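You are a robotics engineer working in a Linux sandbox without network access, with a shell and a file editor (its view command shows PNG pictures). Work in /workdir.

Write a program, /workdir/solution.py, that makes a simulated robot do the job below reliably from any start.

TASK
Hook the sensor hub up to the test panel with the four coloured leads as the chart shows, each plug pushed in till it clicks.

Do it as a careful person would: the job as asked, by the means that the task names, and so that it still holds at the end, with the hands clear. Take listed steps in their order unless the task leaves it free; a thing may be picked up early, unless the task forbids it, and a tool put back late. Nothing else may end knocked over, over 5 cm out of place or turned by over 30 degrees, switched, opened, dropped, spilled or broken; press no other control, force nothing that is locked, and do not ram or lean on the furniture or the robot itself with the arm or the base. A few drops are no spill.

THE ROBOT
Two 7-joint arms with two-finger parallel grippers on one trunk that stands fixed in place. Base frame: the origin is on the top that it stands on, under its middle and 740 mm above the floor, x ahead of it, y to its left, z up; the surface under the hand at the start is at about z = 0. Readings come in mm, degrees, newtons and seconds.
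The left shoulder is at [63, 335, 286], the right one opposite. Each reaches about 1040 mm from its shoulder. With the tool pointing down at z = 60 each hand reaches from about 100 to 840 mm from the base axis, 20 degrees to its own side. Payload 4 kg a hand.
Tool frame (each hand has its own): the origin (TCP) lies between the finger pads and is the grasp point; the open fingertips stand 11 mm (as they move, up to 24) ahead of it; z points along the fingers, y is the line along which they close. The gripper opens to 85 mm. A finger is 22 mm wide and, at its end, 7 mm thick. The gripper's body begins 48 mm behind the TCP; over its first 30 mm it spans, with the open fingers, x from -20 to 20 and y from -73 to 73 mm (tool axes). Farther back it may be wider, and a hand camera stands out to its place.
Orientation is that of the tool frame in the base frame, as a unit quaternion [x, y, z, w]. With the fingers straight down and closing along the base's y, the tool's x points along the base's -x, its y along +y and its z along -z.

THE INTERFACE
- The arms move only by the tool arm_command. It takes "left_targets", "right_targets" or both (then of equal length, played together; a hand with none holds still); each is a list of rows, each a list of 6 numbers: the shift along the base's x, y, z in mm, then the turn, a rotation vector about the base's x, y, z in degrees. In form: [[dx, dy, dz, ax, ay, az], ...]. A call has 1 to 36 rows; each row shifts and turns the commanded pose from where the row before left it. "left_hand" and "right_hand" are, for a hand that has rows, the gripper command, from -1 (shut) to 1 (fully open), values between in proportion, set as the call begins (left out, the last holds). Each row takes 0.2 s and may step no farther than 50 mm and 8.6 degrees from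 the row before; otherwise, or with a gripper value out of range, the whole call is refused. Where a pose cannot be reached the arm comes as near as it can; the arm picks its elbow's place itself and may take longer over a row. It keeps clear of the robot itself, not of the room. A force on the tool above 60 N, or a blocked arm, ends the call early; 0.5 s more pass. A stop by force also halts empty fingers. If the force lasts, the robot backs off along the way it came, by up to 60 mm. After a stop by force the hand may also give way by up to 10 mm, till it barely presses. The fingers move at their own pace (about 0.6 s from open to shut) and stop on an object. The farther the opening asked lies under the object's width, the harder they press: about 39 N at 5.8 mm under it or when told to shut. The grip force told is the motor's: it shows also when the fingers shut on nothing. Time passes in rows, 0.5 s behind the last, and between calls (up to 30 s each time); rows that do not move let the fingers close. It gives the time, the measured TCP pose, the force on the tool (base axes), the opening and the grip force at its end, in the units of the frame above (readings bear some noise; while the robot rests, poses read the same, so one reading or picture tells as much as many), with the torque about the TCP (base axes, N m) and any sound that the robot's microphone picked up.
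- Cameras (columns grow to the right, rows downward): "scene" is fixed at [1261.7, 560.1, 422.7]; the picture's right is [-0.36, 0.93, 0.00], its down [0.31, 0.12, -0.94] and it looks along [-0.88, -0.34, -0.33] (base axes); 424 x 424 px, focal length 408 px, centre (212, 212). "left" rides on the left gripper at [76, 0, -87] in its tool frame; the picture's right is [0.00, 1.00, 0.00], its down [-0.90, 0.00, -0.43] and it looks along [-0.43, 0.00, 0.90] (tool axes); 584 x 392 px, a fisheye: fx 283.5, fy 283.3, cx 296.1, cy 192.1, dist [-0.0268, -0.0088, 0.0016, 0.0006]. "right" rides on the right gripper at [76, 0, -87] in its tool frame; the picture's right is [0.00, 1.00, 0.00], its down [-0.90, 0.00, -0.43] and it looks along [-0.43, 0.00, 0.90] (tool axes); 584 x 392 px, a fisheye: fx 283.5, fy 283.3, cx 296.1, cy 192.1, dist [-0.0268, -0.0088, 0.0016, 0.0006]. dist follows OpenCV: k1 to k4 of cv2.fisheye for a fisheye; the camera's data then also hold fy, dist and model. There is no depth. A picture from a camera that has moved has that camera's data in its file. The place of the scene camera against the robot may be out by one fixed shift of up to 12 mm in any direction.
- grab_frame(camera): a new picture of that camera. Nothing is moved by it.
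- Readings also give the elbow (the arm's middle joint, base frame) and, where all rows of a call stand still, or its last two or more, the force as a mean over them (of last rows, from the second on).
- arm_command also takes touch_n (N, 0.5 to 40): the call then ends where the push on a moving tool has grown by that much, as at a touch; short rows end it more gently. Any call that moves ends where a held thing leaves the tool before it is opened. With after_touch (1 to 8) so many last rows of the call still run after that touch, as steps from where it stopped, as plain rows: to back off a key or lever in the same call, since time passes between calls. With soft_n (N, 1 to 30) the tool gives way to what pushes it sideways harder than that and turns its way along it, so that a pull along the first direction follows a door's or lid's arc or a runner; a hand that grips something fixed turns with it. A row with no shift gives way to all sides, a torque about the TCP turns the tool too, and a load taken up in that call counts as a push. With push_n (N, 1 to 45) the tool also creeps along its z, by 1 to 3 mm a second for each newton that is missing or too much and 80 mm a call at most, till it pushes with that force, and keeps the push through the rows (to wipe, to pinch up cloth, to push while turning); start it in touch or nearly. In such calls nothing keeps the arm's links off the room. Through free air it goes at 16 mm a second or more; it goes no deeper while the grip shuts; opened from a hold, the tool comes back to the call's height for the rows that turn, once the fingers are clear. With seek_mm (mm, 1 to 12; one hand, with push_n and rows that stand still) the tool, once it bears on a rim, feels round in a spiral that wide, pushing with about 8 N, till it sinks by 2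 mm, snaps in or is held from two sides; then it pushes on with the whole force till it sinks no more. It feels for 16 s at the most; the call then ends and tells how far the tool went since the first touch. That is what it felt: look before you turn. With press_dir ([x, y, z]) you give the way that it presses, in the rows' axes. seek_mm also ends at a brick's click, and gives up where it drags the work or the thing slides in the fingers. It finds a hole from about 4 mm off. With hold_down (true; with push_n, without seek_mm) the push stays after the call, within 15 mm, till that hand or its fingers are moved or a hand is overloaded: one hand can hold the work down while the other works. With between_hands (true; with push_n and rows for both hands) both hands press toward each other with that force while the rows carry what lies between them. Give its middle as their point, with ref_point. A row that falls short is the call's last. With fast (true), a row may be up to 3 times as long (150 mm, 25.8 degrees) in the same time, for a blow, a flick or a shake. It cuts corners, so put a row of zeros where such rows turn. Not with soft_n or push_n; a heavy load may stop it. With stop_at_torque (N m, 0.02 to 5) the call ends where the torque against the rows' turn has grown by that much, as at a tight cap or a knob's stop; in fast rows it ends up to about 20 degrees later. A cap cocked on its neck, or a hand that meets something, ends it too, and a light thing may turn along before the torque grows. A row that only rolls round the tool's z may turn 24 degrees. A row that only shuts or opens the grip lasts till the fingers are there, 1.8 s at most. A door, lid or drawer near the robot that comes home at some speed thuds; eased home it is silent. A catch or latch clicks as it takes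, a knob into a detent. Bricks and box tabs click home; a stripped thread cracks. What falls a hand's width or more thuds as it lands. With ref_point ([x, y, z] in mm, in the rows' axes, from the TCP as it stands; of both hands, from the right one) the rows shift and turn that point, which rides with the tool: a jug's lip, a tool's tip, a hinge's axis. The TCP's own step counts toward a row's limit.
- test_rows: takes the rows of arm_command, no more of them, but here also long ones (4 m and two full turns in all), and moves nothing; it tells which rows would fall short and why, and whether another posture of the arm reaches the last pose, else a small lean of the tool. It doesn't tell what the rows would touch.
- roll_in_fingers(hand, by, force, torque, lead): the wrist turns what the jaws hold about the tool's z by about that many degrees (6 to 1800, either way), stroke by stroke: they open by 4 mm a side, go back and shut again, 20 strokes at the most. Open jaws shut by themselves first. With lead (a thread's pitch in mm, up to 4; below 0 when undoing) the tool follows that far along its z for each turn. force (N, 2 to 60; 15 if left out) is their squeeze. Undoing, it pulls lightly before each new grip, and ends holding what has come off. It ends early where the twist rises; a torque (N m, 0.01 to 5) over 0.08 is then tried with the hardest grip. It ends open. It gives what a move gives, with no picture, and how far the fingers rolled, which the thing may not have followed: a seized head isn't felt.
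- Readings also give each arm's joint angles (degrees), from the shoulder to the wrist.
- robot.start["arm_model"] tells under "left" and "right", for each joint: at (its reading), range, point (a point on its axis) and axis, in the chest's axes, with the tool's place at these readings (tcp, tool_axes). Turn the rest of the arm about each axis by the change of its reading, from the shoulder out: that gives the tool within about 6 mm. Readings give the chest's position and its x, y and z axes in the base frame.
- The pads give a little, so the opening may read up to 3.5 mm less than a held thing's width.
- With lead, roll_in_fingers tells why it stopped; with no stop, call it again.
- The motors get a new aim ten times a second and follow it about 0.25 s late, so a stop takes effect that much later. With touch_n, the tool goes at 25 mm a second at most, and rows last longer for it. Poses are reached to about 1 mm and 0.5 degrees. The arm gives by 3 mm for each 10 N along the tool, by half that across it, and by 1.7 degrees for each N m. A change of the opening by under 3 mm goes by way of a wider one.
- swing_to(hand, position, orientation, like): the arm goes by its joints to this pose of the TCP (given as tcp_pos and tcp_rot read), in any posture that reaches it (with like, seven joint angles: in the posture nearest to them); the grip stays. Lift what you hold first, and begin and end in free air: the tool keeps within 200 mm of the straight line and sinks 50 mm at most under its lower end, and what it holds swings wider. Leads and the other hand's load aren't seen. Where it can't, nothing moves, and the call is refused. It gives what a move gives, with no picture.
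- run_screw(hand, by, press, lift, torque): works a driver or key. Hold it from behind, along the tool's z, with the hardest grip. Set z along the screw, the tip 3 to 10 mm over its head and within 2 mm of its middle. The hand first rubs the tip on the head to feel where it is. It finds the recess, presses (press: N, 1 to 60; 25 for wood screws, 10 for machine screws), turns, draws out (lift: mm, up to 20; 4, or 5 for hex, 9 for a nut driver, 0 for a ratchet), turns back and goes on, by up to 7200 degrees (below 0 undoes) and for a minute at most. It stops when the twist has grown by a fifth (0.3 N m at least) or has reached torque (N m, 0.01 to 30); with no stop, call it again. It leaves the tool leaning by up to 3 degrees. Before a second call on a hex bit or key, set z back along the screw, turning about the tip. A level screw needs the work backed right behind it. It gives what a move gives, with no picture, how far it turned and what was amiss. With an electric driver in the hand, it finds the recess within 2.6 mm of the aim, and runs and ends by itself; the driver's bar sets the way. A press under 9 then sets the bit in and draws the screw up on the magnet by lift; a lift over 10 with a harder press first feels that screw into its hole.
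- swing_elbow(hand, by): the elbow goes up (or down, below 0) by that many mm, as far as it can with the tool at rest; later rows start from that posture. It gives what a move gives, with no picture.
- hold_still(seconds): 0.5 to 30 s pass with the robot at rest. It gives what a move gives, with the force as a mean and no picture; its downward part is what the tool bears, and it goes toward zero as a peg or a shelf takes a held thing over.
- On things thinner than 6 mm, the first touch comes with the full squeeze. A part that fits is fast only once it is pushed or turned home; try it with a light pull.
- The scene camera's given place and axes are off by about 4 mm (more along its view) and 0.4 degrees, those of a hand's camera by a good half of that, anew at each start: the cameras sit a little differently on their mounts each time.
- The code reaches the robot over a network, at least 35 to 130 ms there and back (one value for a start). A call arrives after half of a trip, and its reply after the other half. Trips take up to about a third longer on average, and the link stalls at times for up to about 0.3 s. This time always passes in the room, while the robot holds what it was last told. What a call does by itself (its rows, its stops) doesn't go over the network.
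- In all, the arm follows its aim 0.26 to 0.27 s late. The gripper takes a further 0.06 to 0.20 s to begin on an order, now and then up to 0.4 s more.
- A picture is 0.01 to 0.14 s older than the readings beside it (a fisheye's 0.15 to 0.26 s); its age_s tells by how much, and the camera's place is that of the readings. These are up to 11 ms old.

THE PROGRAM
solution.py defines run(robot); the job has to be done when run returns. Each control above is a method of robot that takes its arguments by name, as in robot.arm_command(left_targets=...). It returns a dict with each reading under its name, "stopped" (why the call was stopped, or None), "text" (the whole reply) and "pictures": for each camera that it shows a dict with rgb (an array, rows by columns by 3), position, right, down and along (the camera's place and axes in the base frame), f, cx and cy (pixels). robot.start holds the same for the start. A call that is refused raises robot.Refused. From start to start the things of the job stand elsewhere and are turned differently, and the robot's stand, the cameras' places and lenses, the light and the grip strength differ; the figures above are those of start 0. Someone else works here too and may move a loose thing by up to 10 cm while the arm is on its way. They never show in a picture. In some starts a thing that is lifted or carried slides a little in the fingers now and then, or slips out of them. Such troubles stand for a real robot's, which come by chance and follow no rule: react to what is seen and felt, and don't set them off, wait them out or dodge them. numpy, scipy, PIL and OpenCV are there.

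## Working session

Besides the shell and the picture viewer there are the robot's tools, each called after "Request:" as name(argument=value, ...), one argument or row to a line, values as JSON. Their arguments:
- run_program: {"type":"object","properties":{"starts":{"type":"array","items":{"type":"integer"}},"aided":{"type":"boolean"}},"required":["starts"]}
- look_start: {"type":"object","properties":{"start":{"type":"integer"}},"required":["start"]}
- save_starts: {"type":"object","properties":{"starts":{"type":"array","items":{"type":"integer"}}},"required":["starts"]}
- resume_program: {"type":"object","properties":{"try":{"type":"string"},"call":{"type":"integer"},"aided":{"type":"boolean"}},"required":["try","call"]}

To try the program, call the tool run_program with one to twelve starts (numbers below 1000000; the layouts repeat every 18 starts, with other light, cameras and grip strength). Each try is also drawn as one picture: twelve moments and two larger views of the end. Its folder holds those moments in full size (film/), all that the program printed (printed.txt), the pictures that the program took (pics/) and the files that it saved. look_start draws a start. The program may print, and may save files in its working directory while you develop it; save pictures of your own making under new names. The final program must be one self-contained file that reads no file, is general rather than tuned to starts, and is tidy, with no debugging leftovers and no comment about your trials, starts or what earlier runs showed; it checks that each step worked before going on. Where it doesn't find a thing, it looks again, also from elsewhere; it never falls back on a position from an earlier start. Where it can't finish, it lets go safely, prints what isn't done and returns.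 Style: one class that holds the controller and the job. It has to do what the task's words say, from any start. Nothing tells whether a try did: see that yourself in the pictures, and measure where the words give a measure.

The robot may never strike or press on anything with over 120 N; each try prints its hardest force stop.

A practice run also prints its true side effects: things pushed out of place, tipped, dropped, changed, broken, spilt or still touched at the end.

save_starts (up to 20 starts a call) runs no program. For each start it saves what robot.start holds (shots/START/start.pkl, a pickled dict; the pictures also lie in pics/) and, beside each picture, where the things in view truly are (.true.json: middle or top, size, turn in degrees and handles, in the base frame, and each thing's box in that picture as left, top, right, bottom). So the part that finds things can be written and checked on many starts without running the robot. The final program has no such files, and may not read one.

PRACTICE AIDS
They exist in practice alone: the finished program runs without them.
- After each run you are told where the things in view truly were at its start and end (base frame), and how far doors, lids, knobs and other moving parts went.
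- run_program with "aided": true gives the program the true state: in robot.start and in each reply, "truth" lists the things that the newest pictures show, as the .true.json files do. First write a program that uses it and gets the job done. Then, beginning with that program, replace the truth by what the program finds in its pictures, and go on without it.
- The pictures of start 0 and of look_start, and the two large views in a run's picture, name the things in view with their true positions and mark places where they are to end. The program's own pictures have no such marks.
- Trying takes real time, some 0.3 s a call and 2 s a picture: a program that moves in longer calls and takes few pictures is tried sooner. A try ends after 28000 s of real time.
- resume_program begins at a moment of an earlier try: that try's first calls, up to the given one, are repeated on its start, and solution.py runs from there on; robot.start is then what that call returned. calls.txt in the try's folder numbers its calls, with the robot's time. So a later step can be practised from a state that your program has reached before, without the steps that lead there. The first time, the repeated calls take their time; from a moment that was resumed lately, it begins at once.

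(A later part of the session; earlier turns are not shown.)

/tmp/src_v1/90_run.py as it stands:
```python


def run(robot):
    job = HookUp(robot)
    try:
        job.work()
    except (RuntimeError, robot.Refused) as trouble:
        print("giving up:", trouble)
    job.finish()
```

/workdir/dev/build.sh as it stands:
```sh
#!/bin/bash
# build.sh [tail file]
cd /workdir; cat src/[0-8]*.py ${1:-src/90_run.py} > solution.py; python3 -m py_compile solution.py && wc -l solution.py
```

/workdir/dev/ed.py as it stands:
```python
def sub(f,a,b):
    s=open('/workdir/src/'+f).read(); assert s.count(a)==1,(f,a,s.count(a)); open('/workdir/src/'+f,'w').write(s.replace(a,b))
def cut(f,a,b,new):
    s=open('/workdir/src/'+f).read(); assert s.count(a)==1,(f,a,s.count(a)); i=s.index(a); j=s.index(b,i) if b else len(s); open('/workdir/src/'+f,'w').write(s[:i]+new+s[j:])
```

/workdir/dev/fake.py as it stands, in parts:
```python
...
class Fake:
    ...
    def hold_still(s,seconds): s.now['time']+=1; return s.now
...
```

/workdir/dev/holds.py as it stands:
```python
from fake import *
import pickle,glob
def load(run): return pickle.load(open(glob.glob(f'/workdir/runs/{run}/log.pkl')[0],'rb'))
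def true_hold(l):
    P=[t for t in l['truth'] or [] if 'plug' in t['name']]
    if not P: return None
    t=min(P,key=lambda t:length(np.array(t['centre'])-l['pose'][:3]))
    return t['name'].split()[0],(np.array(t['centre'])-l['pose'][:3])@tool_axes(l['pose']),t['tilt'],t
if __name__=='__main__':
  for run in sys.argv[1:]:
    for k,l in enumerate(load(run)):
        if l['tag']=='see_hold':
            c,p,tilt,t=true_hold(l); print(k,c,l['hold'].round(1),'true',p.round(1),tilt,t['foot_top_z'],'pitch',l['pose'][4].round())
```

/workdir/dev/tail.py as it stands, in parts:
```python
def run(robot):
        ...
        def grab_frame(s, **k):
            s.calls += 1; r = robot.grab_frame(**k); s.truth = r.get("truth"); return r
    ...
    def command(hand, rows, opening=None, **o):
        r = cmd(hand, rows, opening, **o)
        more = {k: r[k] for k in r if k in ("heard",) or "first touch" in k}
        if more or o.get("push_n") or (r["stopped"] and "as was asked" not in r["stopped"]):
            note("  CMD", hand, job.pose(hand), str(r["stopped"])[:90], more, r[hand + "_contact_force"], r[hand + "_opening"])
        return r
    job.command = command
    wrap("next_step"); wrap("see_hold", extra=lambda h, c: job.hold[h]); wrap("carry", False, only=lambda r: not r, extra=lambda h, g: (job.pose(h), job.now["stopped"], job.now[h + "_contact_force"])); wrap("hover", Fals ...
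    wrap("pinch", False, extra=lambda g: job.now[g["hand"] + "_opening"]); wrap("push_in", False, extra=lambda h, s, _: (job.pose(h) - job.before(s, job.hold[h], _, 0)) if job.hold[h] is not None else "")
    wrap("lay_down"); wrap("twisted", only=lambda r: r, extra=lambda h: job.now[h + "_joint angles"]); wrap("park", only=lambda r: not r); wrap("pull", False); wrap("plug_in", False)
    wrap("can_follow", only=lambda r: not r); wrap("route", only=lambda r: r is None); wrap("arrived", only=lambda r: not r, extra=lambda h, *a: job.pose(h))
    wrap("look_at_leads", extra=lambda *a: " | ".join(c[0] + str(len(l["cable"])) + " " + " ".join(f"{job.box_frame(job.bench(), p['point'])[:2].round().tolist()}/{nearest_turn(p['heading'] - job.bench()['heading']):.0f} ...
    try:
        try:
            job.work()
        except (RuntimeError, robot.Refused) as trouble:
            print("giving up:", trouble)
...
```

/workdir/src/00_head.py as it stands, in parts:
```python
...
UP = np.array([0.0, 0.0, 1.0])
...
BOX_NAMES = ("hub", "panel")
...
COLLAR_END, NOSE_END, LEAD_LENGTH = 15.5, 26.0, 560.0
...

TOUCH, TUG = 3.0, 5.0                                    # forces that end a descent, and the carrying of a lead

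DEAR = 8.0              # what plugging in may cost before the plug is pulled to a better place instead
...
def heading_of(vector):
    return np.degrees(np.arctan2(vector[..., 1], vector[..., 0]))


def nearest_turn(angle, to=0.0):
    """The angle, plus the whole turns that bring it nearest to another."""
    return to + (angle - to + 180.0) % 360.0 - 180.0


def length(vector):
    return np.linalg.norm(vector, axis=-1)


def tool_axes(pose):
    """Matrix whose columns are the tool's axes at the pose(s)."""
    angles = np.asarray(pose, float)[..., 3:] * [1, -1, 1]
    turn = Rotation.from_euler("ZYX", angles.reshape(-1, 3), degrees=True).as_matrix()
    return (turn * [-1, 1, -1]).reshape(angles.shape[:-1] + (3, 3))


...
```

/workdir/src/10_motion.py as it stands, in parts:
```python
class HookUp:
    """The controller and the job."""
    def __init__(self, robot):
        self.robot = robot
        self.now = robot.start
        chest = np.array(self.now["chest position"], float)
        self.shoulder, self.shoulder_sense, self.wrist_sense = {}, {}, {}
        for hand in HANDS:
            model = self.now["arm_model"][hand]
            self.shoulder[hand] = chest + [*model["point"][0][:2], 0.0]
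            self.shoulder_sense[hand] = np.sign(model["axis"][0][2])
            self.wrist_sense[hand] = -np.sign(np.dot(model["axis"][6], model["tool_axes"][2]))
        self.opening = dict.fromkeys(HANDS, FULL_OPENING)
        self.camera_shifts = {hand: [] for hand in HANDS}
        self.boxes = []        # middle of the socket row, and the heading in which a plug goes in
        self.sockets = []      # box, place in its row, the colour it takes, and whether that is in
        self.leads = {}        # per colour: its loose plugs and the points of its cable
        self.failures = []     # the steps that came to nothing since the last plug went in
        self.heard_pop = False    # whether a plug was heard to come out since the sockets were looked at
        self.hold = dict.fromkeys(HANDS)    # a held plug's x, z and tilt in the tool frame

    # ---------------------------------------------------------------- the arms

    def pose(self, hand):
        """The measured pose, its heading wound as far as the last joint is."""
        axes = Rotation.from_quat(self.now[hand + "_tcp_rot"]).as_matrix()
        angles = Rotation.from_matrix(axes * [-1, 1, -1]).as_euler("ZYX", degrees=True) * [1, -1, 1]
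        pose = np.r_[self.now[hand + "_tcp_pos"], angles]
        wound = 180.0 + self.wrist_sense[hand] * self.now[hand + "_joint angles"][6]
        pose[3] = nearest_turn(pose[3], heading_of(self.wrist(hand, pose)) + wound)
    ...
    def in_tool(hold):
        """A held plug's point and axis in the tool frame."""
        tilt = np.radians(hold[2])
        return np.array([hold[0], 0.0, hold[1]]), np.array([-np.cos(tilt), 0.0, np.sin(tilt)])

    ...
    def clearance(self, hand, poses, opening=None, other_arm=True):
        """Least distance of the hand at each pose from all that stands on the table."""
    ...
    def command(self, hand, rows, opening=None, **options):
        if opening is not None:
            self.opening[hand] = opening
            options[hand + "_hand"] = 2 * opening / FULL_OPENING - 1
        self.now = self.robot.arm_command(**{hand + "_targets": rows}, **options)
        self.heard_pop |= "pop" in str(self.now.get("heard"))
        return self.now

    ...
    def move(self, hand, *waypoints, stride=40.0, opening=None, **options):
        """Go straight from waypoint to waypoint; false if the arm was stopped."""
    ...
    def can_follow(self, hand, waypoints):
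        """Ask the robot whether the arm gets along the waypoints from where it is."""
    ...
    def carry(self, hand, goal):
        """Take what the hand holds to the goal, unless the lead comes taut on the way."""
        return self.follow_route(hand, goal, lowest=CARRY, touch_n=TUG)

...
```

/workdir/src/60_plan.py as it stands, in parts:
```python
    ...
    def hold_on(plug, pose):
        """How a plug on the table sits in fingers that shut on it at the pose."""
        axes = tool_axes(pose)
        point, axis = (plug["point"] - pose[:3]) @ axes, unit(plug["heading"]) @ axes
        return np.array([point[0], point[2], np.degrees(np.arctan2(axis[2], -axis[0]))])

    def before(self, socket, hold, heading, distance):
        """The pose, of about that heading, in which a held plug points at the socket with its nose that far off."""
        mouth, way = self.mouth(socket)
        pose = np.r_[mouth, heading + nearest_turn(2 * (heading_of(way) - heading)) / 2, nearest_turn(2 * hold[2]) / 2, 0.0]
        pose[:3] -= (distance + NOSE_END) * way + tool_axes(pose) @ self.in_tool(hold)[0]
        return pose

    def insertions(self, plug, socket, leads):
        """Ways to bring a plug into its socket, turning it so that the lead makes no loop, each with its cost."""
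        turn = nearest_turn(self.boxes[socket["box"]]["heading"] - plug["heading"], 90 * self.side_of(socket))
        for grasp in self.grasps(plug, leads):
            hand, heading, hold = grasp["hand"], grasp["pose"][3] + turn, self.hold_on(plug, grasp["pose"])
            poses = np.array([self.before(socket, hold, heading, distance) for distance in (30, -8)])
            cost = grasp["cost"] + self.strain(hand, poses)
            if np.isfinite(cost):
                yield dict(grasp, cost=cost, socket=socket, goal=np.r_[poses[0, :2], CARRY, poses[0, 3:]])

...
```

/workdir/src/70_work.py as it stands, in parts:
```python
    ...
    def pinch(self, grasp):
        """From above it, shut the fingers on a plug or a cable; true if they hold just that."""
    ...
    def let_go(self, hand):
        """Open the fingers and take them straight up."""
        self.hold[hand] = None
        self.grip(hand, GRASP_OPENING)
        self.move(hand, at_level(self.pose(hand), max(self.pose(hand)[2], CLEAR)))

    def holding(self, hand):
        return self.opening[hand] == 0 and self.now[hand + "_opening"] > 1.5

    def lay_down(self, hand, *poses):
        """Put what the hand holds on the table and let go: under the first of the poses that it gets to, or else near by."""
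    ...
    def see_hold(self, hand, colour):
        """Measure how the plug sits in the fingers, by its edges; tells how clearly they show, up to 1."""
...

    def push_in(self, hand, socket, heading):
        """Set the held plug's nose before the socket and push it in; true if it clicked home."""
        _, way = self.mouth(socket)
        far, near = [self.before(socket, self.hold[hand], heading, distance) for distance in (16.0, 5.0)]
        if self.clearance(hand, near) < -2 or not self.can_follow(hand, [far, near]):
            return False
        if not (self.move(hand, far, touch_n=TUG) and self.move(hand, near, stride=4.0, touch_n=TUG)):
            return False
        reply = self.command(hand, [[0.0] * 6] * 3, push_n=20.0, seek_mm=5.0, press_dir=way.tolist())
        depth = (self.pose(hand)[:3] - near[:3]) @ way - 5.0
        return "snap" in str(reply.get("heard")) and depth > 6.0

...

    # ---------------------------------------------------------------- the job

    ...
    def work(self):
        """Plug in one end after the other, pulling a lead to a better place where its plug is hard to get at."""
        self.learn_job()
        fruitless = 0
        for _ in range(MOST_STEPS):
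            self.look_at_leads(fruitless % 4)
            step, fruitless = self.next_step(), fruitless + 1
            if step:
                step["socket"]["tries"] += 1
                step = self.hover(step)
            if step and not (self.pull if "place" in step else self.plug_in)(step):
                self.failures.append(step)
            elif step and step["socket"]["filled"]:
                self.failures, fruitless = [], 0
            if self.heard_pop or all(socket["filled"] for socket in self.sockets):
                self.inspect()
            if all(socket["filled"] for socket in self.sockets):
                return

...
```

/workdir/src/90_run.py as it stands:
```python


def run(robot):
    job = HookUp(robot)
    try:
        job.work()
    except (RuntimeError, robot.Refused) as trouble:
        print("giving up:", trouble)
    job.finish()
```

```bash
cd /workdir/dev; cat > t_push.py <<'E'
from holds import *
import re
for run in sorted(sum([glob.glob('/workdir/runs/'+a) for a in sys.argv[1:]],[])):
    run=run.split('/')[-1]; P=load(run); L=open(f'/workdir/runs/{run}/log.txt').read().split('\n'); pic=None; est=None
    for l in L:
        w=l.split()
        if len(w)<3: continue
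        if w[2]=='PIC': pic=int(w[3])
        if w[2]=='see_hold': est=eval(re.search(r'(\[.*?\])',l)[1])
        if w[2]=='push_in' and est is not None and '[' in l:
            c,p,tilt,t=true_hold(P[pic]); off=eval(re.search(r'(\[.*?\])',l)[1])
            print(run[:3]+run[9:],pic,c[0],'R' if abs(est[2])>90 else 'F',w[4][0],'e',(np.array(est[:2])-p[[0,2]]).round(1),'y%.1f'%p[1],'est %.1f'%nearest_turn(2*est[2]).__mul__(.5),'pitch %.0f'%P[pic]['pose'][4],'tilt',tilt-90,'dz',off[2],'dp',off[4])
E
python3 t_push.py 013_start8 013_start10 013_start6; python3 t_push.py 011_start0 011_start1 011_start17; python3 - <<'E'
from holds import *
P=load('013_start8'); print(true_hold(P[7])[3])
E
```

```text
01310 7 y F T e [ 0.4 -0.3] y0.3 est -1.4 pitch 0 tilt 0 dz 1.5 dp -4.4
01310 11 p F F e [ 0.1 -0.2] y-0.0 est -1.6 pitch -0 tilt 0 dz 4.8 dp -7.4
01310 18 g F T e [-0.  -0.7] y0.1 est 0.0 pitch -0 tilt 0 dz 1.2 dp -2.5
01310 28 o F T e [-0.6  0.2] y-0.0 est -2.1 pitch -0 tilt 0 dz 1.2 dp -4.3
01310 38 o F F e [-0.1  0. ] y0.6 est -1.0 pitch -0 tilt 0 dz 4.6 dp -8.4
01310 39 o F T e [-0.3  0.3] y-0.3 est -1.8 pitch -0 tilt 1 dz 1.3 dp -3.9
01310 43 p F F e [-0.3  1.3] y-0.6 est -3.8 pitch 0 tilt 0 dz 4.2 dp -8.9
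01310 44 p F F e [-0.5  0.8] y-0.3 est -6.7 pitch 0 tilt 3 dz 1.8 dp -3.8
01310 45 p F T e [-0.3  0.4] y0.5 est -7.7 pitch -0 tilt 5 dz 2.4 dp -4.1
01310 49 y F T e [-0.8 -0.1] y-0.1 est -1.6 pitch 0 tilt 0 dz 2.7 dp -5.0
01310 53 g F T e [ 0.2 -0.5] y0.0 est -1.2 pitch 0 tilt 0 dz 2.7 dp -4.3
01310 57 p F T e [-0.3  0.1] y-0.6 est 13.1 pitch 15 tilt 0 dz 3.2 dp -8.1
0136 7 p F T e [-0.4  0.7] y1.0 est 13.5 pitch 14 tilt 0 dz 0.9 dp -8.7
0136 11 y F F e [0.3 0.4] y0.4 est -2.8 pitch 0 tilt 0 dz 4.5 dp -7.8
0136 15 o F F e [-0.7  0.6] y-0.2 est -1.8 pitch 0 tilt -1 dz 2.1 dp -4.5
0136 25 o F T e [-1.3  1.6] y0.4 est -3.7 pitch -0 tilt 0 dz -0.9 dp -2.6
0136 32 g F T e [-0.1  0.5] y0.0 est -0.7 pitch 0 tilt -1 dz 0.4 dp -2.5
0136 39 y F T e [ 0.5 -0.2] y-0.3 est -1.7 pitch 0 tilt 0 dz 2.1 dp -3.3
0136 46 g F F e [-0.1  0.7] y0.2 est -2.7 pitch 0 tilt 0 dz 0.9 dp -2.6
0136 47 g F F e [-0.8  0.3] y-0.5 est -5.7 pitch 0 tilt 2 dz 4.2 dp -7.3
0136 54 p F T e [-0.1  0.8] y0.2 est -3.9 pitch -0 tilt 0 dz 1.8 dp -4.2
0136 58 g F T e [ 0.3 -0.7] y0.0 est 14.6 pitch 15 tilt 0 dz 2.2 dp -4.1
0136 200 o F T e [-1.  2.] y0.6 est 9.3 pitch -0 tilt -12 dz 1.3 dp -2.7
0138 7 p F F e [-0.6  1.3] y-0.3 est -3.6 pitch -0 tilt 0 dz 4.6 dp -8.1
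0138 8 p F F e [-1.   1.2] y-0.3 est -4.3 pitch 0 tilt 0 dz 4.3 dp -8.3
0138 9 p F F e [-0.4  1.1] y-0.2 est -5.0 pitch -0 tilt 1 dz 1.8 dp -5.3
0138 17 p F T e [-0.4  0.5] y0.6 est -3.1 pitch 0 tilt 0 dz 1.4 dp -3.3
0138 21 y F F e [-0.2  1.2] y-0.1 est -3.0 pitch -0 tilt -1 dz 4.3 dp -8.8
0138 33 o F F e [0.  1.2] y0.1 est -2.8 pitch -0 tilt 0 dz 3.0 dp -7.7
0138 34 o F T e [-0.4  1. ] y-0.5 est -3.2 pitch -0 tilt 0 dz 1.4 dp -3.7
0138 38 g F F e [-0.4  0.4] y0.2 est -2.4 pitch 0 tilt 0 dz 3.8 dp -6.9
0138 39 g F T e [-0.7  1.2] y0.0 est -2.8 pitch -0 tilt 0 dz 2.7 dp -5.1
0138 46 p F T e [-0.1  0.6] y-0.2 est -3.6 pitch -0 tilt 1 dz 2.5 dp -4.8
0138 50 y F F e [-0.4  1.1] y-0.1 est -2.4 pitch 0 tilt 0 dz 5.7 dp -9.3
0138 51 y F F e [-1.   1.1] y0.2 est -2.4 pitch -0 tilt -1 dz 1.8 dp -3.7
0138 52 y F F e [-1.7  1.9] y0.1 est -3.2 pitch 0 tilt 0 dz 3.7 dp -6.4
0138 56 g F T e [-0.1  0.7] y0.5 est -3.4 pitch 0 tilt 1 dz 2.5 dp -5.1
0138 60 o F F e [-0.8  1.3] y-0.2 est -2.9 pitch -0 tilt 0 dz -1.0 dp -1.1
0138 61 o F T e [-1.4  1.4] y-0.2 est -7.9 pitch 0 tilt 3 dz -4.6 dp -4.3
0138 65 y F F e [-1.   1.3] y-0.0 est -2.7 pitch 0 tilt 0 dz 3.4 dp -6.9
0138 72 y F T e [-0.5  0.8] y0.1 est -0.9 pitch -0 tilt 0 dz 2.4 dp -4.3
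0138 92 y F F e [-0.9  0.5] y0.1 est -16.3 pitch -0 tilt 12 dz 2.3 dp -2.5
0138 93 y F F e [-0.7 -0.2] y-0.1 est -15.9 pitch -0 tilt 12 dz 2.1 dp -2.7
0138 94 y F F e [ 0.  -0.4] y0.7 est -16.2 pitch -0 tilt 13 dz 1.5 dp -1.7
0138 98 y F T e [-0.6  1.4] y0.3 est -1.9 pitch 0 tilt 0 dz 1.3 dp -3.9
0110 13 y F T e [ 2.3 -2.1] y0.1 est 0.1 pitch 0 tilt 2 dz 3.6 dp -3.6
0110 20 o F T e [ 1.5 -1.8] y-0.4 est 0.7 pitch -0 tilt 0 dz 2.4 dp -2.6
0110 24 p F T e [0.8 0.5] y0.2 est -0.2 pitch -0 tilt -1 dz 1.0 dp -2.6
0110 28 o F T e [ 2.4 -2.3] y-0.0 est -1.9 pitch -0 tilt 3 dz 3.0 dp -2.5
0110 32 p F T e [-0.4  0.6] y-0.4 est -10.2 pitch -0 tilt 7 dz 3.0 dp -4.8
0110 36 y F T e [ 3.1 -2.5] y0.3 est 0.1 pitch -0 tilt 0 dz 2.9 dp -2.4
0110 40 g F T e [ 0.7 -0.2] y0.6 est 0.0 pitch -0 tilt 0 dz 1.7 dp -2.6
0110 44 g F T e [ 0.7 -0.7] y0.3 est -3.3 pitch 0 tilt 4 dz 1.8 dp -2.0
0111 13 p F T e [-0.3  0. ] y0.0 est -0.1 pitch -0 tilt 0 dz 1.5 dp -2.6
0111 19 o F T e [ 2.3 -1.5] y0.0 est -4.1 pitch 0 tilt 6 dz 2.1 dp -3.0
0111 27 p F T e [0.4 0. ] y0.2 est -1.6 pitch -0 tilt 0 dz 1.5 dp -3.5
0111 35 y F T e [ 1.7 -1.4] y0.4 est 1.4 pitch -0 tilt 0 dz 3.2 dp -4.0
0111 46 o F T e [ 1.7 -1.2] y0.3 est 0.8 pitch -0 tilt 0 dz 2.7 dp -2.9
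0111 56 y F T e [ 2.  -2.2] y-0.1 est 1.8 pitch 0 tilt 0 dz 2.0 dp -3.2
0111 69 g F T e [ 0.6 -0.1] y-0.1 est 0.2 pitch -0 tilt 0 dz 0.2 dp -1.9
0111 73 g F T e [0.2 0.6] y-0.3 est -0.6 pitch 0 tilt 1 dz 1.8 dp -3.4
01117 10 o F T e [ 1.3 -1.3] y0.2 est 0.3 pitch -0 tilt 0 dz 2.7 dp -3.1
01117 14 y F T e [ 3.1 -2.8] y0.1 est 0.8 pitch 0 tilt 0 dz 3.7 dp -3.4
01117 21 p F T e [0.7 0.3] y-0.4 est -0.3 pitch -0 tilt 0 dz 1.8 dp -3.7
01117 26 g F T e [ 1.4 -0.6] y0.8 est -0.7 pitch -0 tilt 0 dz 2.0 dp -2.3
01117 30 p F T e [0.3 0.1] y0.6 est -1.1 pitch -0 tilt 0 dz 2.2 dp -3.7
01117 34 y F T e [ 1.2 -0.9] y0.1 est 0.4 pitch 0 tilt 0 dz 1.8 dp -2.8
01117 38 g F T e [1.1 0.1] y0.0 est -0.3 pitch -0 tilt 0 dz 1.8 dp -3.6
01117 42 o F T e [ 1.9 -2. ] y-0.1 est 0.1 pitch -0 tilt 0 dz 3.1 dp -2.8
{'name': 'purple plug', 'centre': [376.0, 181.0, 77.0], 'size': [16.0, 16.0, 52.0], 'yaw': -97.0, 'tilt': 90, 'foot_top_z': [68.0, 85.0]}
```

```bash
cd /workdir; sed -n 36,44p runs/013_start8/calls.txt | cut -c1-200; cat > dev/tail_x.py <<'E'


def run(robot):
    import pickle
    l = pickle.load(open("/workdir/runs/013_start8/log.pkl", "rb"))[7]
    start = dict(pickle.load(open("/workdir/shots/8/start.pkl", "rb")))
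    class R:
        def __getattr__(s, k): return start if k == "start" else getattr(robot, k)
    job = HookUp(R()); job.now = robot.hold_still(seconds=0.5)
    job.boxes, job.sockets = l["boxes"], l["sockets"]; hand = "left"; job.opening[hand] = 0
    job.hold[hand] = np.array([-10.8, 17.4, -3.6]); socket = job.sockets[3]
    mouth, way = job.mouth(socket)
    far, near, zero = [job.before(socket, job.hold[hand], 135.0, d) for d in (16.0, 3.0, 0.0)]
    job.move(hand, far); job.move(hand, near, stride=4.0, touch_n=5.0)
    F = np.array([way, np.cross(UP, way), UP])
    for k in range(16):
        r = job.command(hand, [[*(1.5 * way), 0, 0, 0]] + [[0.0] * 6] * 2)
        p = job.pose(hand) - zero
        print((F @ p[:3]).round(1), p[3:].round(1), (F @ r[hand + "_contact_force"]).round(1), (F @ r[hand + "_wrist_torque"]).round(2), r.get("heard"))
        if (F @ r[hand + "_contact_force"])[0] < -32: break
E
dev/build.sh dev/tail_x.py
```

```text
36 59.0 s test_rows
37 67.4 s arm_command
38 68.6 s hold_still
39 68.7 s grab_frame
40 69.2 s test_rows
41 71.0 s arm_command
42 72.8 s arm_command
43 79.1 s arm_command
44 80.9 s arm_command
1263 solution.py
```

Request:
resume_program(
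  try="013_start8",
  call=39,
  aided=true,
)

```text
start 8: the program ran to its end; ended at 92 s after 19 calls; force stops 0; side effects: hookup violet lead hub is still touched; picture: runs/014_start8/film.png
truly, at the start (base frame, mm): green lead middle [538.0, 39.0, 3.0]; green plug middle [367.0, -176.0, 8.0], turned 145.0 degrees; green plug middle [711.0, 251.0, 8.0], turned 146.0 degrees; yellow lead middle [561.0, 126.0, 3.0]; yellow plug middle [359.0, -68.0, 8.0], turned 138.0 degrees; yellow plug middle [762.0, 321.0, 8.0], turned 144.0 degrees; purple lead middle [519.0, 256.0, 3.0]; purple plug middle [343.0, 46.0, 8.0], turned -149.0 degrees; purple plug middle [696.0, 465.0, 8.0], turned 165.0 degrees; orange lead middle [364.0, 210.0, 3.0]; orange plug middle [153.0, 25.0, 8.0], turned 136.0 degrees; orange plug middle [573.0, 396.0, 8.0], turned 142.0 degrees; hook-up chart middle [307.0, 497.0, 133.0], turned 38.0 degrees
truly, at the end (base frame, mm): green lead middle [538.0, 39.0, 3.0]; green plug middle [367.0, -176.0, 8.0], turned 145.0 degrees; green plug middle [711.0, 251.0, 8.0], turned 146.0 degrees; yellow lead middle [561.0, 126.0, 3.0]; yellow plug middle [359.0, -68.0, 8.0], turned 138.0 degrees; yellow plug middle [762.0, 321.0, 8.0], turned 144.0 degrees; purple lead middle [526.0, 261.0, 15.0]; purple plug middle [347.0, 211.0, 53.0], turned -53.0 degrees; purple plug middle [698.0, 459.0, 8.0], turned -41.0 degrees; orange lead middle [364.0, 210.0, 3.0]; orange plug middle [153.0, 25.0, 8.0], turned 136.0 degrees; orange plug middle [573.0, 396.0, 8.0], turned 142.0 degrees; hook-up chart middle [307.0, 497.0, 133.0], turned 38.0 degrees
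[-1.7 -1.7 -1. ] [ 0.3 -0.3  0.1] [ 0.5  0.2 -0.5] [0.04 0.01 0.02] None
[-0.7 -2.2 -0.3] [ 0.3 -0.3  0.1] [-0.4  0.9  0. ] [ 0.02 -0.01  0.03] None
[ 0.8 -1.6 -0.4] [ 0.3 -0.3  0.1] [-0.  -0.3 -0.1] [-0.01  0.    0.01] None
[ 2.1 -1.8 -0.2] [ 0.3 -0.3  0.1] [-0.  -0.4  0.4] [0. 0. 0.] None
[ 3.2 -1.6  0.5] [ 0.3 -0.2  0.3] [-0.6  1.2  1.4] [ 0.02 -0.01  0.05] None
[ 5.1 -1.6  0.4] [ 0.3 -0.4  0.4] [-4.2  2.1  2.4] [0.03 0.03 0.1 ] None
[ 6.1 -1.7  0.6] [ 0.3 -0.5  0.3] [-5.3  1.8  1.1] [ 0.06 -0.    0.07] None
[ 6.6 -1.6  0.6] [ 0.3 -0.7  0.2] [-6.2  2.9  1.4] [0.03 0.04 0.09] None
[ 7.1 -1.6  0.6] [ 0.4 -0.9  0.1] [-8.3  3.1  0.3] [0.04 0.1  0.08] None
[ 7.2 -1.6  0.6] [ 0.4 -1.1  0.2] [-8.3  2.   0.1] [0.01 0.11 0.06] None
[ 8.2 -1.5  0.7] [ 0.3 -1.2  0.3] [-10.    3.9  -0.5] [0.09 0.2  0.1 ] None
[ 8.4 -1.6  0.7] [ 0.3 -1.2  0.3] [-10.5   3.5   2.2] [0.11 0.15 0.11] None
[ 8.9 -1.5  0.8] [ 0.3 -1.4  0.2] [-13.    4.7   2. ] [0.04 0.18 0.14] None
[10.4 -1.5  0.5] [ 0.3 -1.3  0.1] [-12.4   2.    0.6] [0.04 0.13 0.05] None
[12.2 -1.7  0.5] [ 0.3 -1.2  0.3] [-12.3   5.4   2.1] [0.1  0.11 0.14] snap
[12.3 -1.7  0.6] [ 0.3 -1.4  0.2] [-15.7   6.2   1. ] [0.11 0.15 0.15] None
```

```bash
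cd /workdir; python3 - <<'E'
s=open('dev/tail_x.py').read()
i=s.index('    job.move(hand, far)')
s=s[:i]+'''    F = np.array([way, np.cross(UP, way), UP])
    def show(tag):
        r = job.now; p = job.pose(hand) - zero
        print(tag, round(r["time"],1), (F @ p[:3]).round(1), p[3:].round(1), (F @ r[hand + "_contact_force"]).round(1), r.get("heard"), str(r["stopped"])[:70])
    job.move(hand, far, touch_n=5.0); show("far")
    job.now = robot.hold_still(seconds=1.0); show("wait")
    job.move(hand, near, stride=4.0, touch_n=5.0); show("near")
    job.now = robot.hold_still(seconds=1.0); show("wait")
    job.move(hand, near, stride=4.0, touch_n=5.0); show("near")
    job.move(hand, near, stride=4.0, touch_n=5.0); show("near")
    job.move(hand, near + np.r_[9 * way, 0, 0, 0], stride=2.0, touch_n=5.0); show("in")
    job.command(hand, [[*(2 * way), 0, 0, 0]] * 12, touch_n=20.0); show("push")
    job.now = robot.hold_still(seconds=1.0); show("wait")
    job.move(hand, far); show("back")
    for off in (2.5, 3.5):
        job.move(hand, far + np.r_[off * F[1], 0, 0, 0]); show("far")
        job.move(hand, near + np.r_[off * F[1], 0, 0, 0], stride=4.0, touch_n=5.0); show("near")
        job.move(hand, near + np.r_[off * F[1] + 9 * way, 0, 0, 0], stride=2.0, touch_n=5.0); show("in")
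        job.command(hand, [[0.0] * 6] * 3, push_n=8.0, seek_mm=5.0, press_dir=way.tolist()); show("seek")
        job.command(hand, [[*(2 * way), 0, 0, 0]] * 12, touch_n=20.0); show("push")
        job.move(hand, far); show("back")
'''
open('dev/tail_x.py','w').write(s)
E
dev/build.sh dev/tail_x.py
```

```text
1277 solution.py
```

Request:
resume_program(
  try="013_start8",
  call=39,
)

```text
start 8: the program ran to its end; ended at 121 s after 23 calls; force stops 0; side effects: hookup violet lead hub is still touched; picture: runs/015_start8/film.png
truly, at the start (base frame, mm): green lead middle [538.0, 39.0, 3.0]; green plug middle [367.0, -176.0, 8.0], turned 145.0 degrees; green plug middle [711.0, 251.0, 8.0], turned 146.0 degrees; yellow lead middle [561.0, 126.0, 3.0]; yellow plug middle [359.0, -68.0, 8.0], turned 138.0 degrees; yellow plug middle [762.0, 321.0, 8.0], turned 144.0 degrees; purple lead middle [519.0, 256.0, 3.0]; purple plug middle [343.0, 46.0, 8.0], turned -149.0 degrees; purple plug middle [696.0, 465.0, 8.0], turned 165.0 degrees; orange lead middle [364.0, 210.0, 3.0]; orange plug middle [153.0, 25.0, 8.0], turned 136.0 degrees; orange plug middle [573.0, 396.0, 8.0], turned 142.0 degrees; hook-up chart middle [307.0, 497.0, 133.0], turned 38.0 degrees
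truly, at the end (base frame, mm): green lead middle [538.0, 39.0, 3.0]; green plug middle [367.0, -176.0, 8.0], turned 145.0 degrees; green plug middle [711.0, 251.0, 8.0], turned 146.0 degrees; yellow lead middle [561.0, 126.0, 3.0]; yellow plug middle [359.0, -68.0, 8.0], turned 138.0 degrees; yellow plug middle [762.0, 321.0, 8.0], turned 144.0 degrees; purple lead middle [534.0, 255.0, 15.0]; purple plug middle [366.0, 191.0, 51.0], turned -42.0 degrees; purple plug middle [698.0, 459.0, 8.0], turned -41.0 degrees; orange lead middle [364.0, 210.0, 3.0]; orange plug middle [153.0, 25.0, 8.0], turned 136.0 degrees; orange plug middle [573.0, 396.0, 8.0], turned 142.0 degrees; hook-up chart middle [307.0, 497.0, 133.0], turned 38.0 degrees
far 71.0 [-16.4   2.   -0.7] [-0.2  0.   0.3] [-0.5  0.5  0.4] None None
wait 72.7 [-16.3   1.9  -0.5] [-0.2  0.   0.3] [ 1.1 -0.1 -0.5] None None
near 74.5 [-2.3 -1.6 -0.5] [-0.2 -0.2 -0.1] [-0.4  0.5 -0.8] None None
wait 76.2 [-2.4 -1.6 -0.4] [-0.2 -0.2 -0.1] [ 0.1 -0.1 -0.9] None None
near 77.1 [-2.4 -0.3 -0.6] [ 0.3 -0.2 -0.1] [ 1.   0.8 -0.1] None None
near 78.0 [-4.3  0.6  0.9] [-0.2  0.2 -0.1] [ 0.8 -0.  -0.4] None None
in 80.2 [ 4.6 -1.2  1.1] [-0.1  0.  -0.1] [-3.9  0.2  1.1] None None
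push 83.1 [12.1 -0.9  1. ] [-0.3 -0.5 -0.1] [-2.5  0.5 -2.7] snap stopped in row 11 (left hand): the force on the tool changed by as muc
wait 84.8 [11.9 -1.2  0.7] [ 0.3  0.2 -0. ] [-2.  -1.8 -3.7] None None
back 85.7 [-16.7   0.2  -0.4] [-0.2 -0.1  0.3] [0.1 0.4 0.4] pop None
far 86.5 [-15.1   2.5   0.5] [ 0.3  0.3 -0. ] [-0.1 -0.5 -0.1] None None
near 88.4 [-2.5  4.3 -0.7] [-0.3 -0.1 -0.4] [0.3 0.3 0.2] None None
in 90.5 [ 2.6  1.  -0.5] [ 0.3 -0.5  0.3] [-4.5  0.1  0.4] None None
seek 100.5 [ 8.  -0.6  2.6] [-0.7 -1.6  0.8] [-0.4  0.4  0.3] None stopped in row 3 (left hand): it sank and bears again, or is held from
push 103.0 [ 9.9 -0.8  3.5] [-0.7 -3.4  0.7] [-1.6  0.6  0.1] None stopped in row 9 (left hand): the force on the tool changed by as much
back 103.9 [-16.4   1.6   0.1] [ 0.  -0.4 -0. ] [-0.3 -0.8 -0.8] None None
far 104.8 [-16.2   2.2  -0.5] [ 0.   0.2 -0.1] [ 0.4  0.4 -1.3] None None
near 106.6 [-2.2  3.3 -0. ] [-0.1  0.3 -0. ] [-0.8  0.2 -0.4] None None
in 109.0 [2.6 2.8 1.1] [-0.1 -0.5 -0.1] [-0.8  0.1  0.2] None stopped in row 7 (left hand): the force on the tool changed by as much
seek 118.1 [ 7.5 -1.4  2.8] [-0.1 -1.7  0.4] [-1.1  1.   0.5] None stopped in row 3 (left hand): it sank and bears again, or is held from
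push 120.4 [ 9.4 -1.2  3.7] [-0.3 -3.4  0.3] [-1.  0.  0.] None stopped in row 9 (left hand): the force on the tool changed by as much
back 121.3 [-15.4  -1.3  -1.1] [-0.2 -0.3  0.1] [ 0.6  0.1 -1.1] None None
```

```bash
cd /workdir; python3 - <<'E'
s=open('dev/tail_x.py').read()
i=s.index('    job.move(hand, far, touch_n=5.0)')
s=s[:i]+'''    job.hold[hand] = np.array([-10.2, 16.1, 0.0])
    def true_hold():
        job.now = robot.hold_still(seconds=0.5); T = robot.grab_frame(camera=hand)["truth"]; pose = job.pose(hand)
        t = min([t for t in T if "plug" in t["name"]], key=lambda t: length(np.array(t["centre"]) - pose[:3]))
        p = (np.array(t["centre"]) - pose[:3]) @ tool_axes(pose)
        return np.array([p[0], p[2], pose[4] - (t["tilt"] - 90)])
    for tilt, dz, dy in ((0, 0, 0), (3, 0, 0), (6, 0, 0), (9, 0, 0), (-3, 0, 0), (3, 2, 0), (3, -2, 0), (3, 0, 2.5), (0, 2, 0), (0, -2, 0), (-6, 0, 0), (12, 0, 0)):
        job.move(hand, job.before(socket, job.hold[hand], 135.0, 25.0))
        h = job.hold[hand] = true_hold()
        zero = job.before(socket, h, 135.0, 0.0); nose = mouth + dz * UP + dy * F[1]
        pose = zero.copy(); pose[4] += tilt; pt, ax = job.in_tool(h); pose[:3] = nose - tool_axes(pose) @ (pt + NOSE_END * ax); zero = pose
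        job.move(hand, zero - np.r_[4 * way, 0, 0, 0], stride=10); e = (F @ (job.pose(hand) - zero)[:3]).round(1)
        out = []
        for n in (10.0, 15.0, 20.0, 28.0):
            r = job.command(hand, [[*(2 * way), 0, 0, 0]] * 18, touch_n=n); p = job.pose(hand) - zero
            out.append(f"{n:.0f}N {(F @ p[:3]).round(1)} {p[4]:.1f} {r.get('heard') or ''}")
            if r.get("heard"): break
        print((tilt, dz, dy), h.round(1), e, " | ".join(out))
'''
open('dev/tail_x.py','w').write(s)
E
dev/build.sh dev/tail_x.py
```

```text
1278 solution.py
```

Request:
resume_program(
  try="013_start8",
  call=39,
  aided=true,
)

```text
start 8: the program ran to its end; ended at 222 s after 90 calls; force stops 0; side effects: hookup violet lead hub is still touched; picture: runs/016_start8/film.png
truly, at the start (base frame, mm): green lead middle [538.0, 39.0, 3.0]; green plug middle [367.0, -176.0, 8.0], turned 145.0 degrees; green plug middle [711.0, 251.0, 8.0], turned 146.0 degrees; yellow lead middle [561.0, 126.0, 3.0]; yellow plug middle [359.0, -68.0, 8.0], turned 138.0 degrees; yellow plug middle [762.0, 321.0, 8.0], turned 144.0 degrees; purple lead middle [519.0, 256.0, 3.0]; purple plug middle [343.0, 46.0, 8.0], turned -149.0 degrees; purple plug middle [696.0, 465.0, 8.0], turned 165.0 degrees; orange lead middle [364.0, 210.0, 3.0]; orange plug middle [153.0, 25.0, 8.0], turned 136.0 degrees; orange plug middle [573.0, 396.0, 8.0], turned 142.0 degrees; hook-up chart middle [307.0, 497.0, 133.0], turned 38.0 degrees
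truly, at the end (base frame, mm): green lead middle [538.0, 39.0, 3.0]; green plug middle [367.0, -176.0, 8.0], turned 145.0 degrees; green plug middle [711.0, 251.0, 8.0], turned 146.0 degrees; yellow lead middle [561.0, 126.0, 3.0]; yellow plug middle [359.0, -68.0, 8.0], turned 138.0 degrees; yellow plug middle [762.0, 321.0, 8.0], turned 144.0 degrees; purple lead middle [530.0, 257.0, 10.0]; purple plug middle [347.0, 210.0, 50.0], turned 135.0 degrees; purple plug middle [696.0, 461.0, 8.0], turned -42.0 degrees; orange lead middle [364.0, 210.0, 3.0]; orange plug middle [153.0, 25.0, 8.0], turned 136.0 degrees; orange plug middle [573.0, 396.0, 8.0], turned 142.0 degrees; hook-up chart middle [307.0, 497.0, 133.0], turned 38.0 degrees
(0, 0, 0) [-9.9 16.8  0. ] [-2.6 -1.1 -0.3] 10N [ 6.8 -1.6  0.1] -0.1  | 15N [11.4 -1.6  0.3] -0.4 snap
(3, 0, 0) [-9.8 17.4  0.4] [-4.3 -1.   0. ] 10N [ 6.6 -1.3 -0.3] -0.4  | 15N [11.4 -1.   0.1] -0.7 snap
(6, 0, 0) [-9.6 16.8  0.2] [-3.6 -1.8 -0.2] 10N [ 5.8 -1.   0. ] -0.5  | 15N [ 7.6 -1.1  0.5] -0.9  | 20N [11.1 -1.2  1.4] -2.3 snap
(9, 0, 0) [-10.2  16.2  -0.3] [-2.2  0.9  0.5] 10N [ 5.9 -0.6  1.3] -0.8  | 15N [ 7.4 -0.7  1.6] -1.0  | 20N [ 8.4 -0.8  2.2] -2.2  | 28N [13.  -0.8  5.1] -5.6 snap
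(-3, 0, 0) [-9.8 17.1  0.3] [-1.5  2.7 -0.2] 10N [1.7 2.6 0.2] -0.9  | 15N [1.9 3.  0.9] -1.0  | 20N [2.4 2.4 1.8] -2.4  | 28N [3.6 1.6 5. ] -5.5 
(3, 2, 0) [-9.7 17.4  1.4] [-4.3  0.3  1.6] 10N [2.  0.3 0.5] -0.4  | 15N [2.2 0.6 0.3] -0.8  | 20N [2.4 0.9 1.7] -2.2  | 28N [3.1 0.4 4.2] -5.2 
(3, -2, 0) [-10.   17.5   1.6] [-0.7 -0.4  0.3] 10N [ 7.  -0.9  1. ] -0.2  | 15N [12.  -0.9  1.7] -0.9 snap
(3, 0, 2.5) [-9.6 16.6  0.5] [-3.2 -0.1  1.9] 10N [1.7 0.4 3.3] -0.4  | 15N [1.8 0.6 3.4] -0.7  | 20N [2.5 0.5 4.9] -2.1  | 28N [3.  0.7 6.7] -5.0 
(0, 2, 0) [-9.7 16.8  0.5] [-3.8 -1.4  0.1] 10N [ 1.9 -1.1  1.7] -0.5  | 15N [ 2.  -1.4  2.6] -0.6  | 20N [ 2.3 -1.5  2.9] -1.8  | 28N [ 3.1 -1.8  4.7] -4.6 
(0, -2, 0) [-9.1 16.9  0.2] [-5.   1.   0.3] 10N [1.4 0.7 0.9] -0.3  | 15N [1.7 1.4 0.4] -0.8  | 20N [2.  1.7 0.4] -1.7  | 28N [12.6 -1.   3.6] -4.0 snap
(-6, 0, 0) [-9.  16.6 -0.8] [-5.8 -0.1  1.5] 10N [ 5.9 -0.9  0.6] -0.3  | 15N [ 7.  -0.8  0.5] -0.9  | 20N [ 8.1 -0.9  1.2] -2.0  | 28N [ 9.5 -0.7  2.7] -4.4 
(12, 0, 0) [-8.8 17.3 -0.3] [-3.3  1.3 -0.8] 10N [ 4.9 -0.6  0. ] -0.1  | 15N [ 5.6 -0.8  0.4] -0.5  | 20N [ 7.  -0.9  1.1] -1.7  | 28N [12.2 -0.9  4.5] -6.0 snap
```

```bash
cd /workdir/dev; python3 - <<'E'
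from ed import *
sub('00_head.py','''TOUCH, TUG = 3.0, 5.0                                    # forces that end a descent, and the carrying of a lead
''','''TOUCH, TUG, PUSH = 3.0, 5.0, 24.0                        # forces that end a descent, a carry, and pushing a plug in
NOSE_UP = (5.0, 9.0, 2.0)                                # tilts to offer a plug at, as it dips under the push
''')
sub('00_head.py','''        self.heard_pop = False    # whether a plug was heard to come out since the sockets were looked at
''','''        self.sounds = set()    # "snap" of a plug going in, "pop" of one coming out
''')
sub('10_motion.py','''        self.heard_pop |= "pop" in str(self.now.get("heard"))
''','''        self.sounds |= {sound for sound in ("snap", "pop") if sound in str(self.now.get("heard"))}
''')
cut('60_plan.py','    def before(','    def insertions','''    def before(self, socket, hold, heading, distance, nose_up=NOSE_UP[0]):
        """The pose, of about that heading, in which a held plug points at the socket with its nose that far off."""
        mouth, way = self.mouth(socket)
        point, axis = self.in_tool(hold)
        pitch = nearest_turn(2 * hold[2]) / 2 - nose_up * np.sign(axis[0])
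        pose = np.r_[mouth, heading + nearest_turn(2 * (heading_of(way) - heading)) / 2, pitch, 0.0]
        pose[:3] -= distance * way + tool_axes(pose) @ (point + NOSE_END * axis)
        return pose

''')
cut('70_work.py','    def push_in(','    # ------','''    def push_in(self, hand, socket, heading, nose_up):
        """Feel the held plug's nose into the socket and push; true if it clicked home, else it is drawn back."""
        _, way = self.mouth(socket)
        far, near = [self.before(socket, self.hold[hand], heading, distance, nose_up) for distance in (18.0, 4.0)]
        if self.clearance(hand, near) < -2 or not self.can_follow(hand, [far, near]) or not self.move(hand, far, touch_n=TUG):
            return False
        if self.move(hand, near, stride=4.0, touch_n=TUG):
            self.sounds.discard("snap")
            self.command(hand, [[0.0] * 6] * 3, push_n=8.0, seek_mm=5.0, press_dir=way.tolist())
            if "snap" not in self.sounds and self.holding(hand):
                self.command(hand, [[*(2 * way), 0, 0, 0]] * 16, touch_n=PUSH)
            if "snap" in self.sounds and (self.pose(hand) - near)[:3] @ way > 10.0:
                return True
        self.move(hand, far)
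        return False

    def plug_in(self, step):
        """Pick up a plug, carry it to its socket and push it in till it clicks."""
        hand, socket = step["hand"], step["socket"]
        if not self.pinch(step):
            return False
        self.hold[hand] = self.hold_on(step["thing"], self.pose(hand))
        for nose_up in NOSE_UP:
            if not (self.holding(hand) and self.carry(hand, step["goal"])) or self.see_hold(hand, socket["colour"]) < 0.47:
                break
            if self.push_in(hand, socket, step["goal"][3], nose_up):
                socket["filled"] = True
                self.let_go(hand)
                print(f"{socket['colour']} clicked into the {BOX_NAMES[socket['box']]}")
                return True
        self.lay_down(hand, step["pose"])
        return False

''')
sub('70_work.py','self.heard_pop = False','self.sounds.discard("pop")')
sub('70_work.py','if self.heard_pop or','if "pop" in self.sounds or')
E
sed -i 's/extra=lambda h, s, _: (job.pose(h) - job.before(s, job.hold\[h\], _, 0))/extra=lambda h, s, _, n: (job.pose(h) - job.before(s, job.hold[h], _, 0, n))/' tail.py; ./build.sh dev/tail.py
cd /workdir; grep -h -B1 "pinch -> False" runs/013_start*/log.txt | cut -c1-100 | grep -v '^--'; python3 - <<'E'
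import sys; sys.path.insert(0,'dev')
print(open('dev/pk.py').read())
E
```

```text
1320 solution.py
 150.9 #91 come_down -> -0.70  
 155.6 #94 pinch -> False 28.30 
 966.5 #473 come_down -> 0.60  
 971.2 #476 pinch -> False 28.00 
1171.8 #579 come_down -> 0.30  
1176.3 #582 pinch -> False 28.10 
1832.4 #883 come_down -> 0.15  
1837.1 #886 pinch -> False 27.80 
1907.5 #920 come_down -> 23.20  
1910.1 #922 pinch -> False 27.90 
1946.5 #939 come_down -> 0.60  
1951.3 #942 pinch -> False 28.20 
2176.3 #1047 come_down -> 15.35  
2179.8 #1049 pinch -> False 27.80 
2333.2 #1115 come_down -> 12.30  
2335.9 #1117 pinch -> False 28.30 
 232.2 #138 come_down -> -0.80  
 236.9 #141 pinch -> False 28.00 
1100.3 #604 come_down -> 0.25  
1104.8 #607 pinch -> False 28.30 
1143.0 #635 come_down -> 20.95  
1145.7 #637 pinch -> False 27.70 
1229.6 #673 come_down -> 0.45  
1234.1 #676 pinch -> False 28.30 
1304.4 #716 come_down -> 20.20  
1307.1 #718 pinch -> False 28.50 
1330.1 #734 come_down -> 0.60  
1334.8 #737 pinch -> False 28.00 
1533.4 #848 come_down -> 9.45  
1536.3 #850 pinch -> False 28.40 
1601.6 #891 come_down -> 15.95  
1604.4 #893 pinch -> False 27.50 
1924.9 #1054 come_down -> -0.85  
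1929.6 #1057 pinch -> False 27.90 
 322.6 #174 come_down -> 0.30  
 327.6 #177 pinch -> False 28.00 
 917.5 #479 come_down -> 0.50  
 922.7 #482 pinch -> False 28.10 
 994.8 #525 come_down -> 0.50  
1000.0 #528 pinch -> False 27.80 
# pk.py run tag|indices [crop] : montage of logged pictures
import sys,pickle,glob,cv2,numpy as np
L=pickle.load(open(glob.glob(f'/workdir/runs/{sys.argv[1]}/log.pkl')[0],'rb'))
idx=[int(x) for x in sys.argv[2].split(',')] if sys.argv[2][0].isdigit() else [k for k,l in enumerate(L) if l['tag']==sys.argv[2]]
mode=sys.argv[3] if len(sys.argv)>3 else ''
ims=[]
for k in idx:
    im=L[k]['picture']['rgb'][...,::-1]
    if mode=='hand': im=cv2.resize(im[130:370,241:351],None,fx=1.6,fy=1.6,interpolation=cv2.INTER_CUBIC)
    if mode=='hover': im=cv2.resize(im[60:290,196:396],None,fx=1.5,fy=1.5,interpolation=cv2.INTER_CUBIC)
    im=np.ascontiguousarray(im); cv2.putText(im,str(k),(3,18),0,0.6,(0,0,255),2); ims.append(im)
c=min({'hand':9,'hover':5}.get(mode,3),len(ims))
while len(ims)%c: ims.append(ims[0]*0)
cv2.imwrite('/workdir/v/z.png',np.vstack([np.hstack(ims[i:i+c]) for i in range(0,len(ims),c)]))
Traceback (most recent call last):
  File "<stdin>", line 6, in <module>
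  File "/workdir/dev/ed.py", line 2, in sub
    s=open('/workdir/src/'+f).read(); assert s.count(a)==1,(f,a,s.count(a)); open('/workdir/src/'+f,'w').write(s.replace(a,b))
                                             ^^^^^^^^^^^^^
AssertionError: ('00_head.py', '        self.heard_pop = False    # whether a plug was heard to come out since the sockets were looked at\n', 0)
```

```bash
cd /workdir/dev; python3 - <<'E'
from ed import *
sub('10_motion.py','''        self.heard_pop = False    # whether a plug was heard to come out since the sockets were looked at
''','''        self.sounds = set()    # "snap" of a plug going in, "pop" of one coming out
''')
sub('10_motion.py','''        self.heard_pop |= "pop" in str(self.now.get("heard"))
''','''        self.sounds |= {sound for sound in ("snap", "pop") if sound in str(self.now.get("heard"))}
''')
cut('60_plan.py','    def before(','    def insertions','''    def before(self, socket, hold, heading, distance, nose_up=NOSE_UP[0]):
        """The pose, of about that heading, in which a held plug points at the socket with its nose that far off."""
        mouth, way = self.mouth(socket)
        point, axis = self.in_tool(hold)
        pitch = nearest_turn(2 * hold[2]) / 2 - nose_up * np.sign(axis[0])
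        pose = np.r_[mouth, heading + nearest_turn(2 * (heading_of(way) - heading)) / 2, pitch, 0.0]
        pose[:3] -= distance * way + tool_axes(pose) @ (point + NOSE_END * axis)
        return pose

''')
cut('70_work.py','    def push_in(','    # ---------------------------------------------------------------- the job','''    def push_in(self, hand, socket, heading, nose_up):
        """Feel the held plug's nose into the socket and push; true if it clicked home, else it is drawn back."""
        _, way = self.mouth(socket)
        far, near = [self.before(socket, self.hold[hand], heading, distance, nose_up) for distance in (18.0, 4.0)]
        if self.clearance(hand, near) < -2 or not self.can_follow(hand, [far, near]) or not self.move(hand, far, touch_n=TUG):
            return False
        if self.move(hand, near, stride=4.0, touch_n=TUG):
            self.sounds.discard("snap")
            self.command(hand, [[0.0] * 6] * 3, push_n=8.0, seek_mm=5.0, press_dir=way.tolist())
            if "snap" not in self.sounds and self.holding(hand):
                self.command(hand, [[*(2 * way), 0, 0, 0]] * 16, touch_n=PUSH)
            if "snap" in self.sounds and (self.pose(hand) - near)[:3] @ way > 10.0:
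                return True
        self.move(hand, far)
        return False

    def plug_in(self, step):
        """Pick up a plug, carry it to its socket and push it in till it clicks."""
        hand, socket = step["hand"], step["socket"]
        if not self.pinch(step):
            return False
        self.hold[hand] = self.hold_on(step["thing"], self.pose(hand))
        for nose_up in NOSE_UP:
            if not (self.holding(hand) and self.carry(hand, step["goal"])) or self.see_hold(hand, socket["colour"]) < 0.47:
                break
            if self.push_in(hand, socket, step["goal"][3], nose_up):
                socket["filled"] = True
                self.let_go(hand)
                print(f"{socket['colour']} clicked into the {BOX_NAMES[socket['box']]}")
                return True
        self.lay_down(hand, step["pose"])
        return False

''')
sub('70_work.py','self.heard_pop = False','self.sounds.discard("pop")')
sub('70_work.py','if self.heard_pop or','if "pop" in self.sounds or')
E
./build.sh dev/tail.py; cd /workdir;  sed -n 174,178p runs/013_start8/calls.txt; grep -E "^(174|175|176|177|479|480|525|526) " runs/013_start8/calls.txt; ls runs/013_start8; cd dev; python3 pk.py 013_start8 26,68,75,81 hover; cp ../v/z.png ../v/z1.png;  python3 pk.py 013_start6 21,18,28,42,50 hover; python3 -c "
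import cv2,numpy as np
a=cv2.imread('../v/z1.png');b=cv2.imread('../v/z.png');a=np.pad(a,((0,0),(0,b.shape[1]-a.shape[1]),(0,0)));cv2.imwrite('../v/z.png',np.vstack([a,b]))"
```

```text
1323 solution.py
174 322.6 s arm_command
175 324.3 s arm_command
176 325.9 s arm_command
177 327.6 s arm_command
178 327.9 s test_rows
174 322.6 s arm_command
175 324.3 s arm_command
176 325.9 s arm_command
177 327.6 s arm_command
479 917.5 s arm_command
480 919.3 s arm_command
525 994.8 s arm_command
526 996.5 s arm_command
calls.txt
film
film.png
log.pkl
log.txt
pics
printed.txt
solution.py
```

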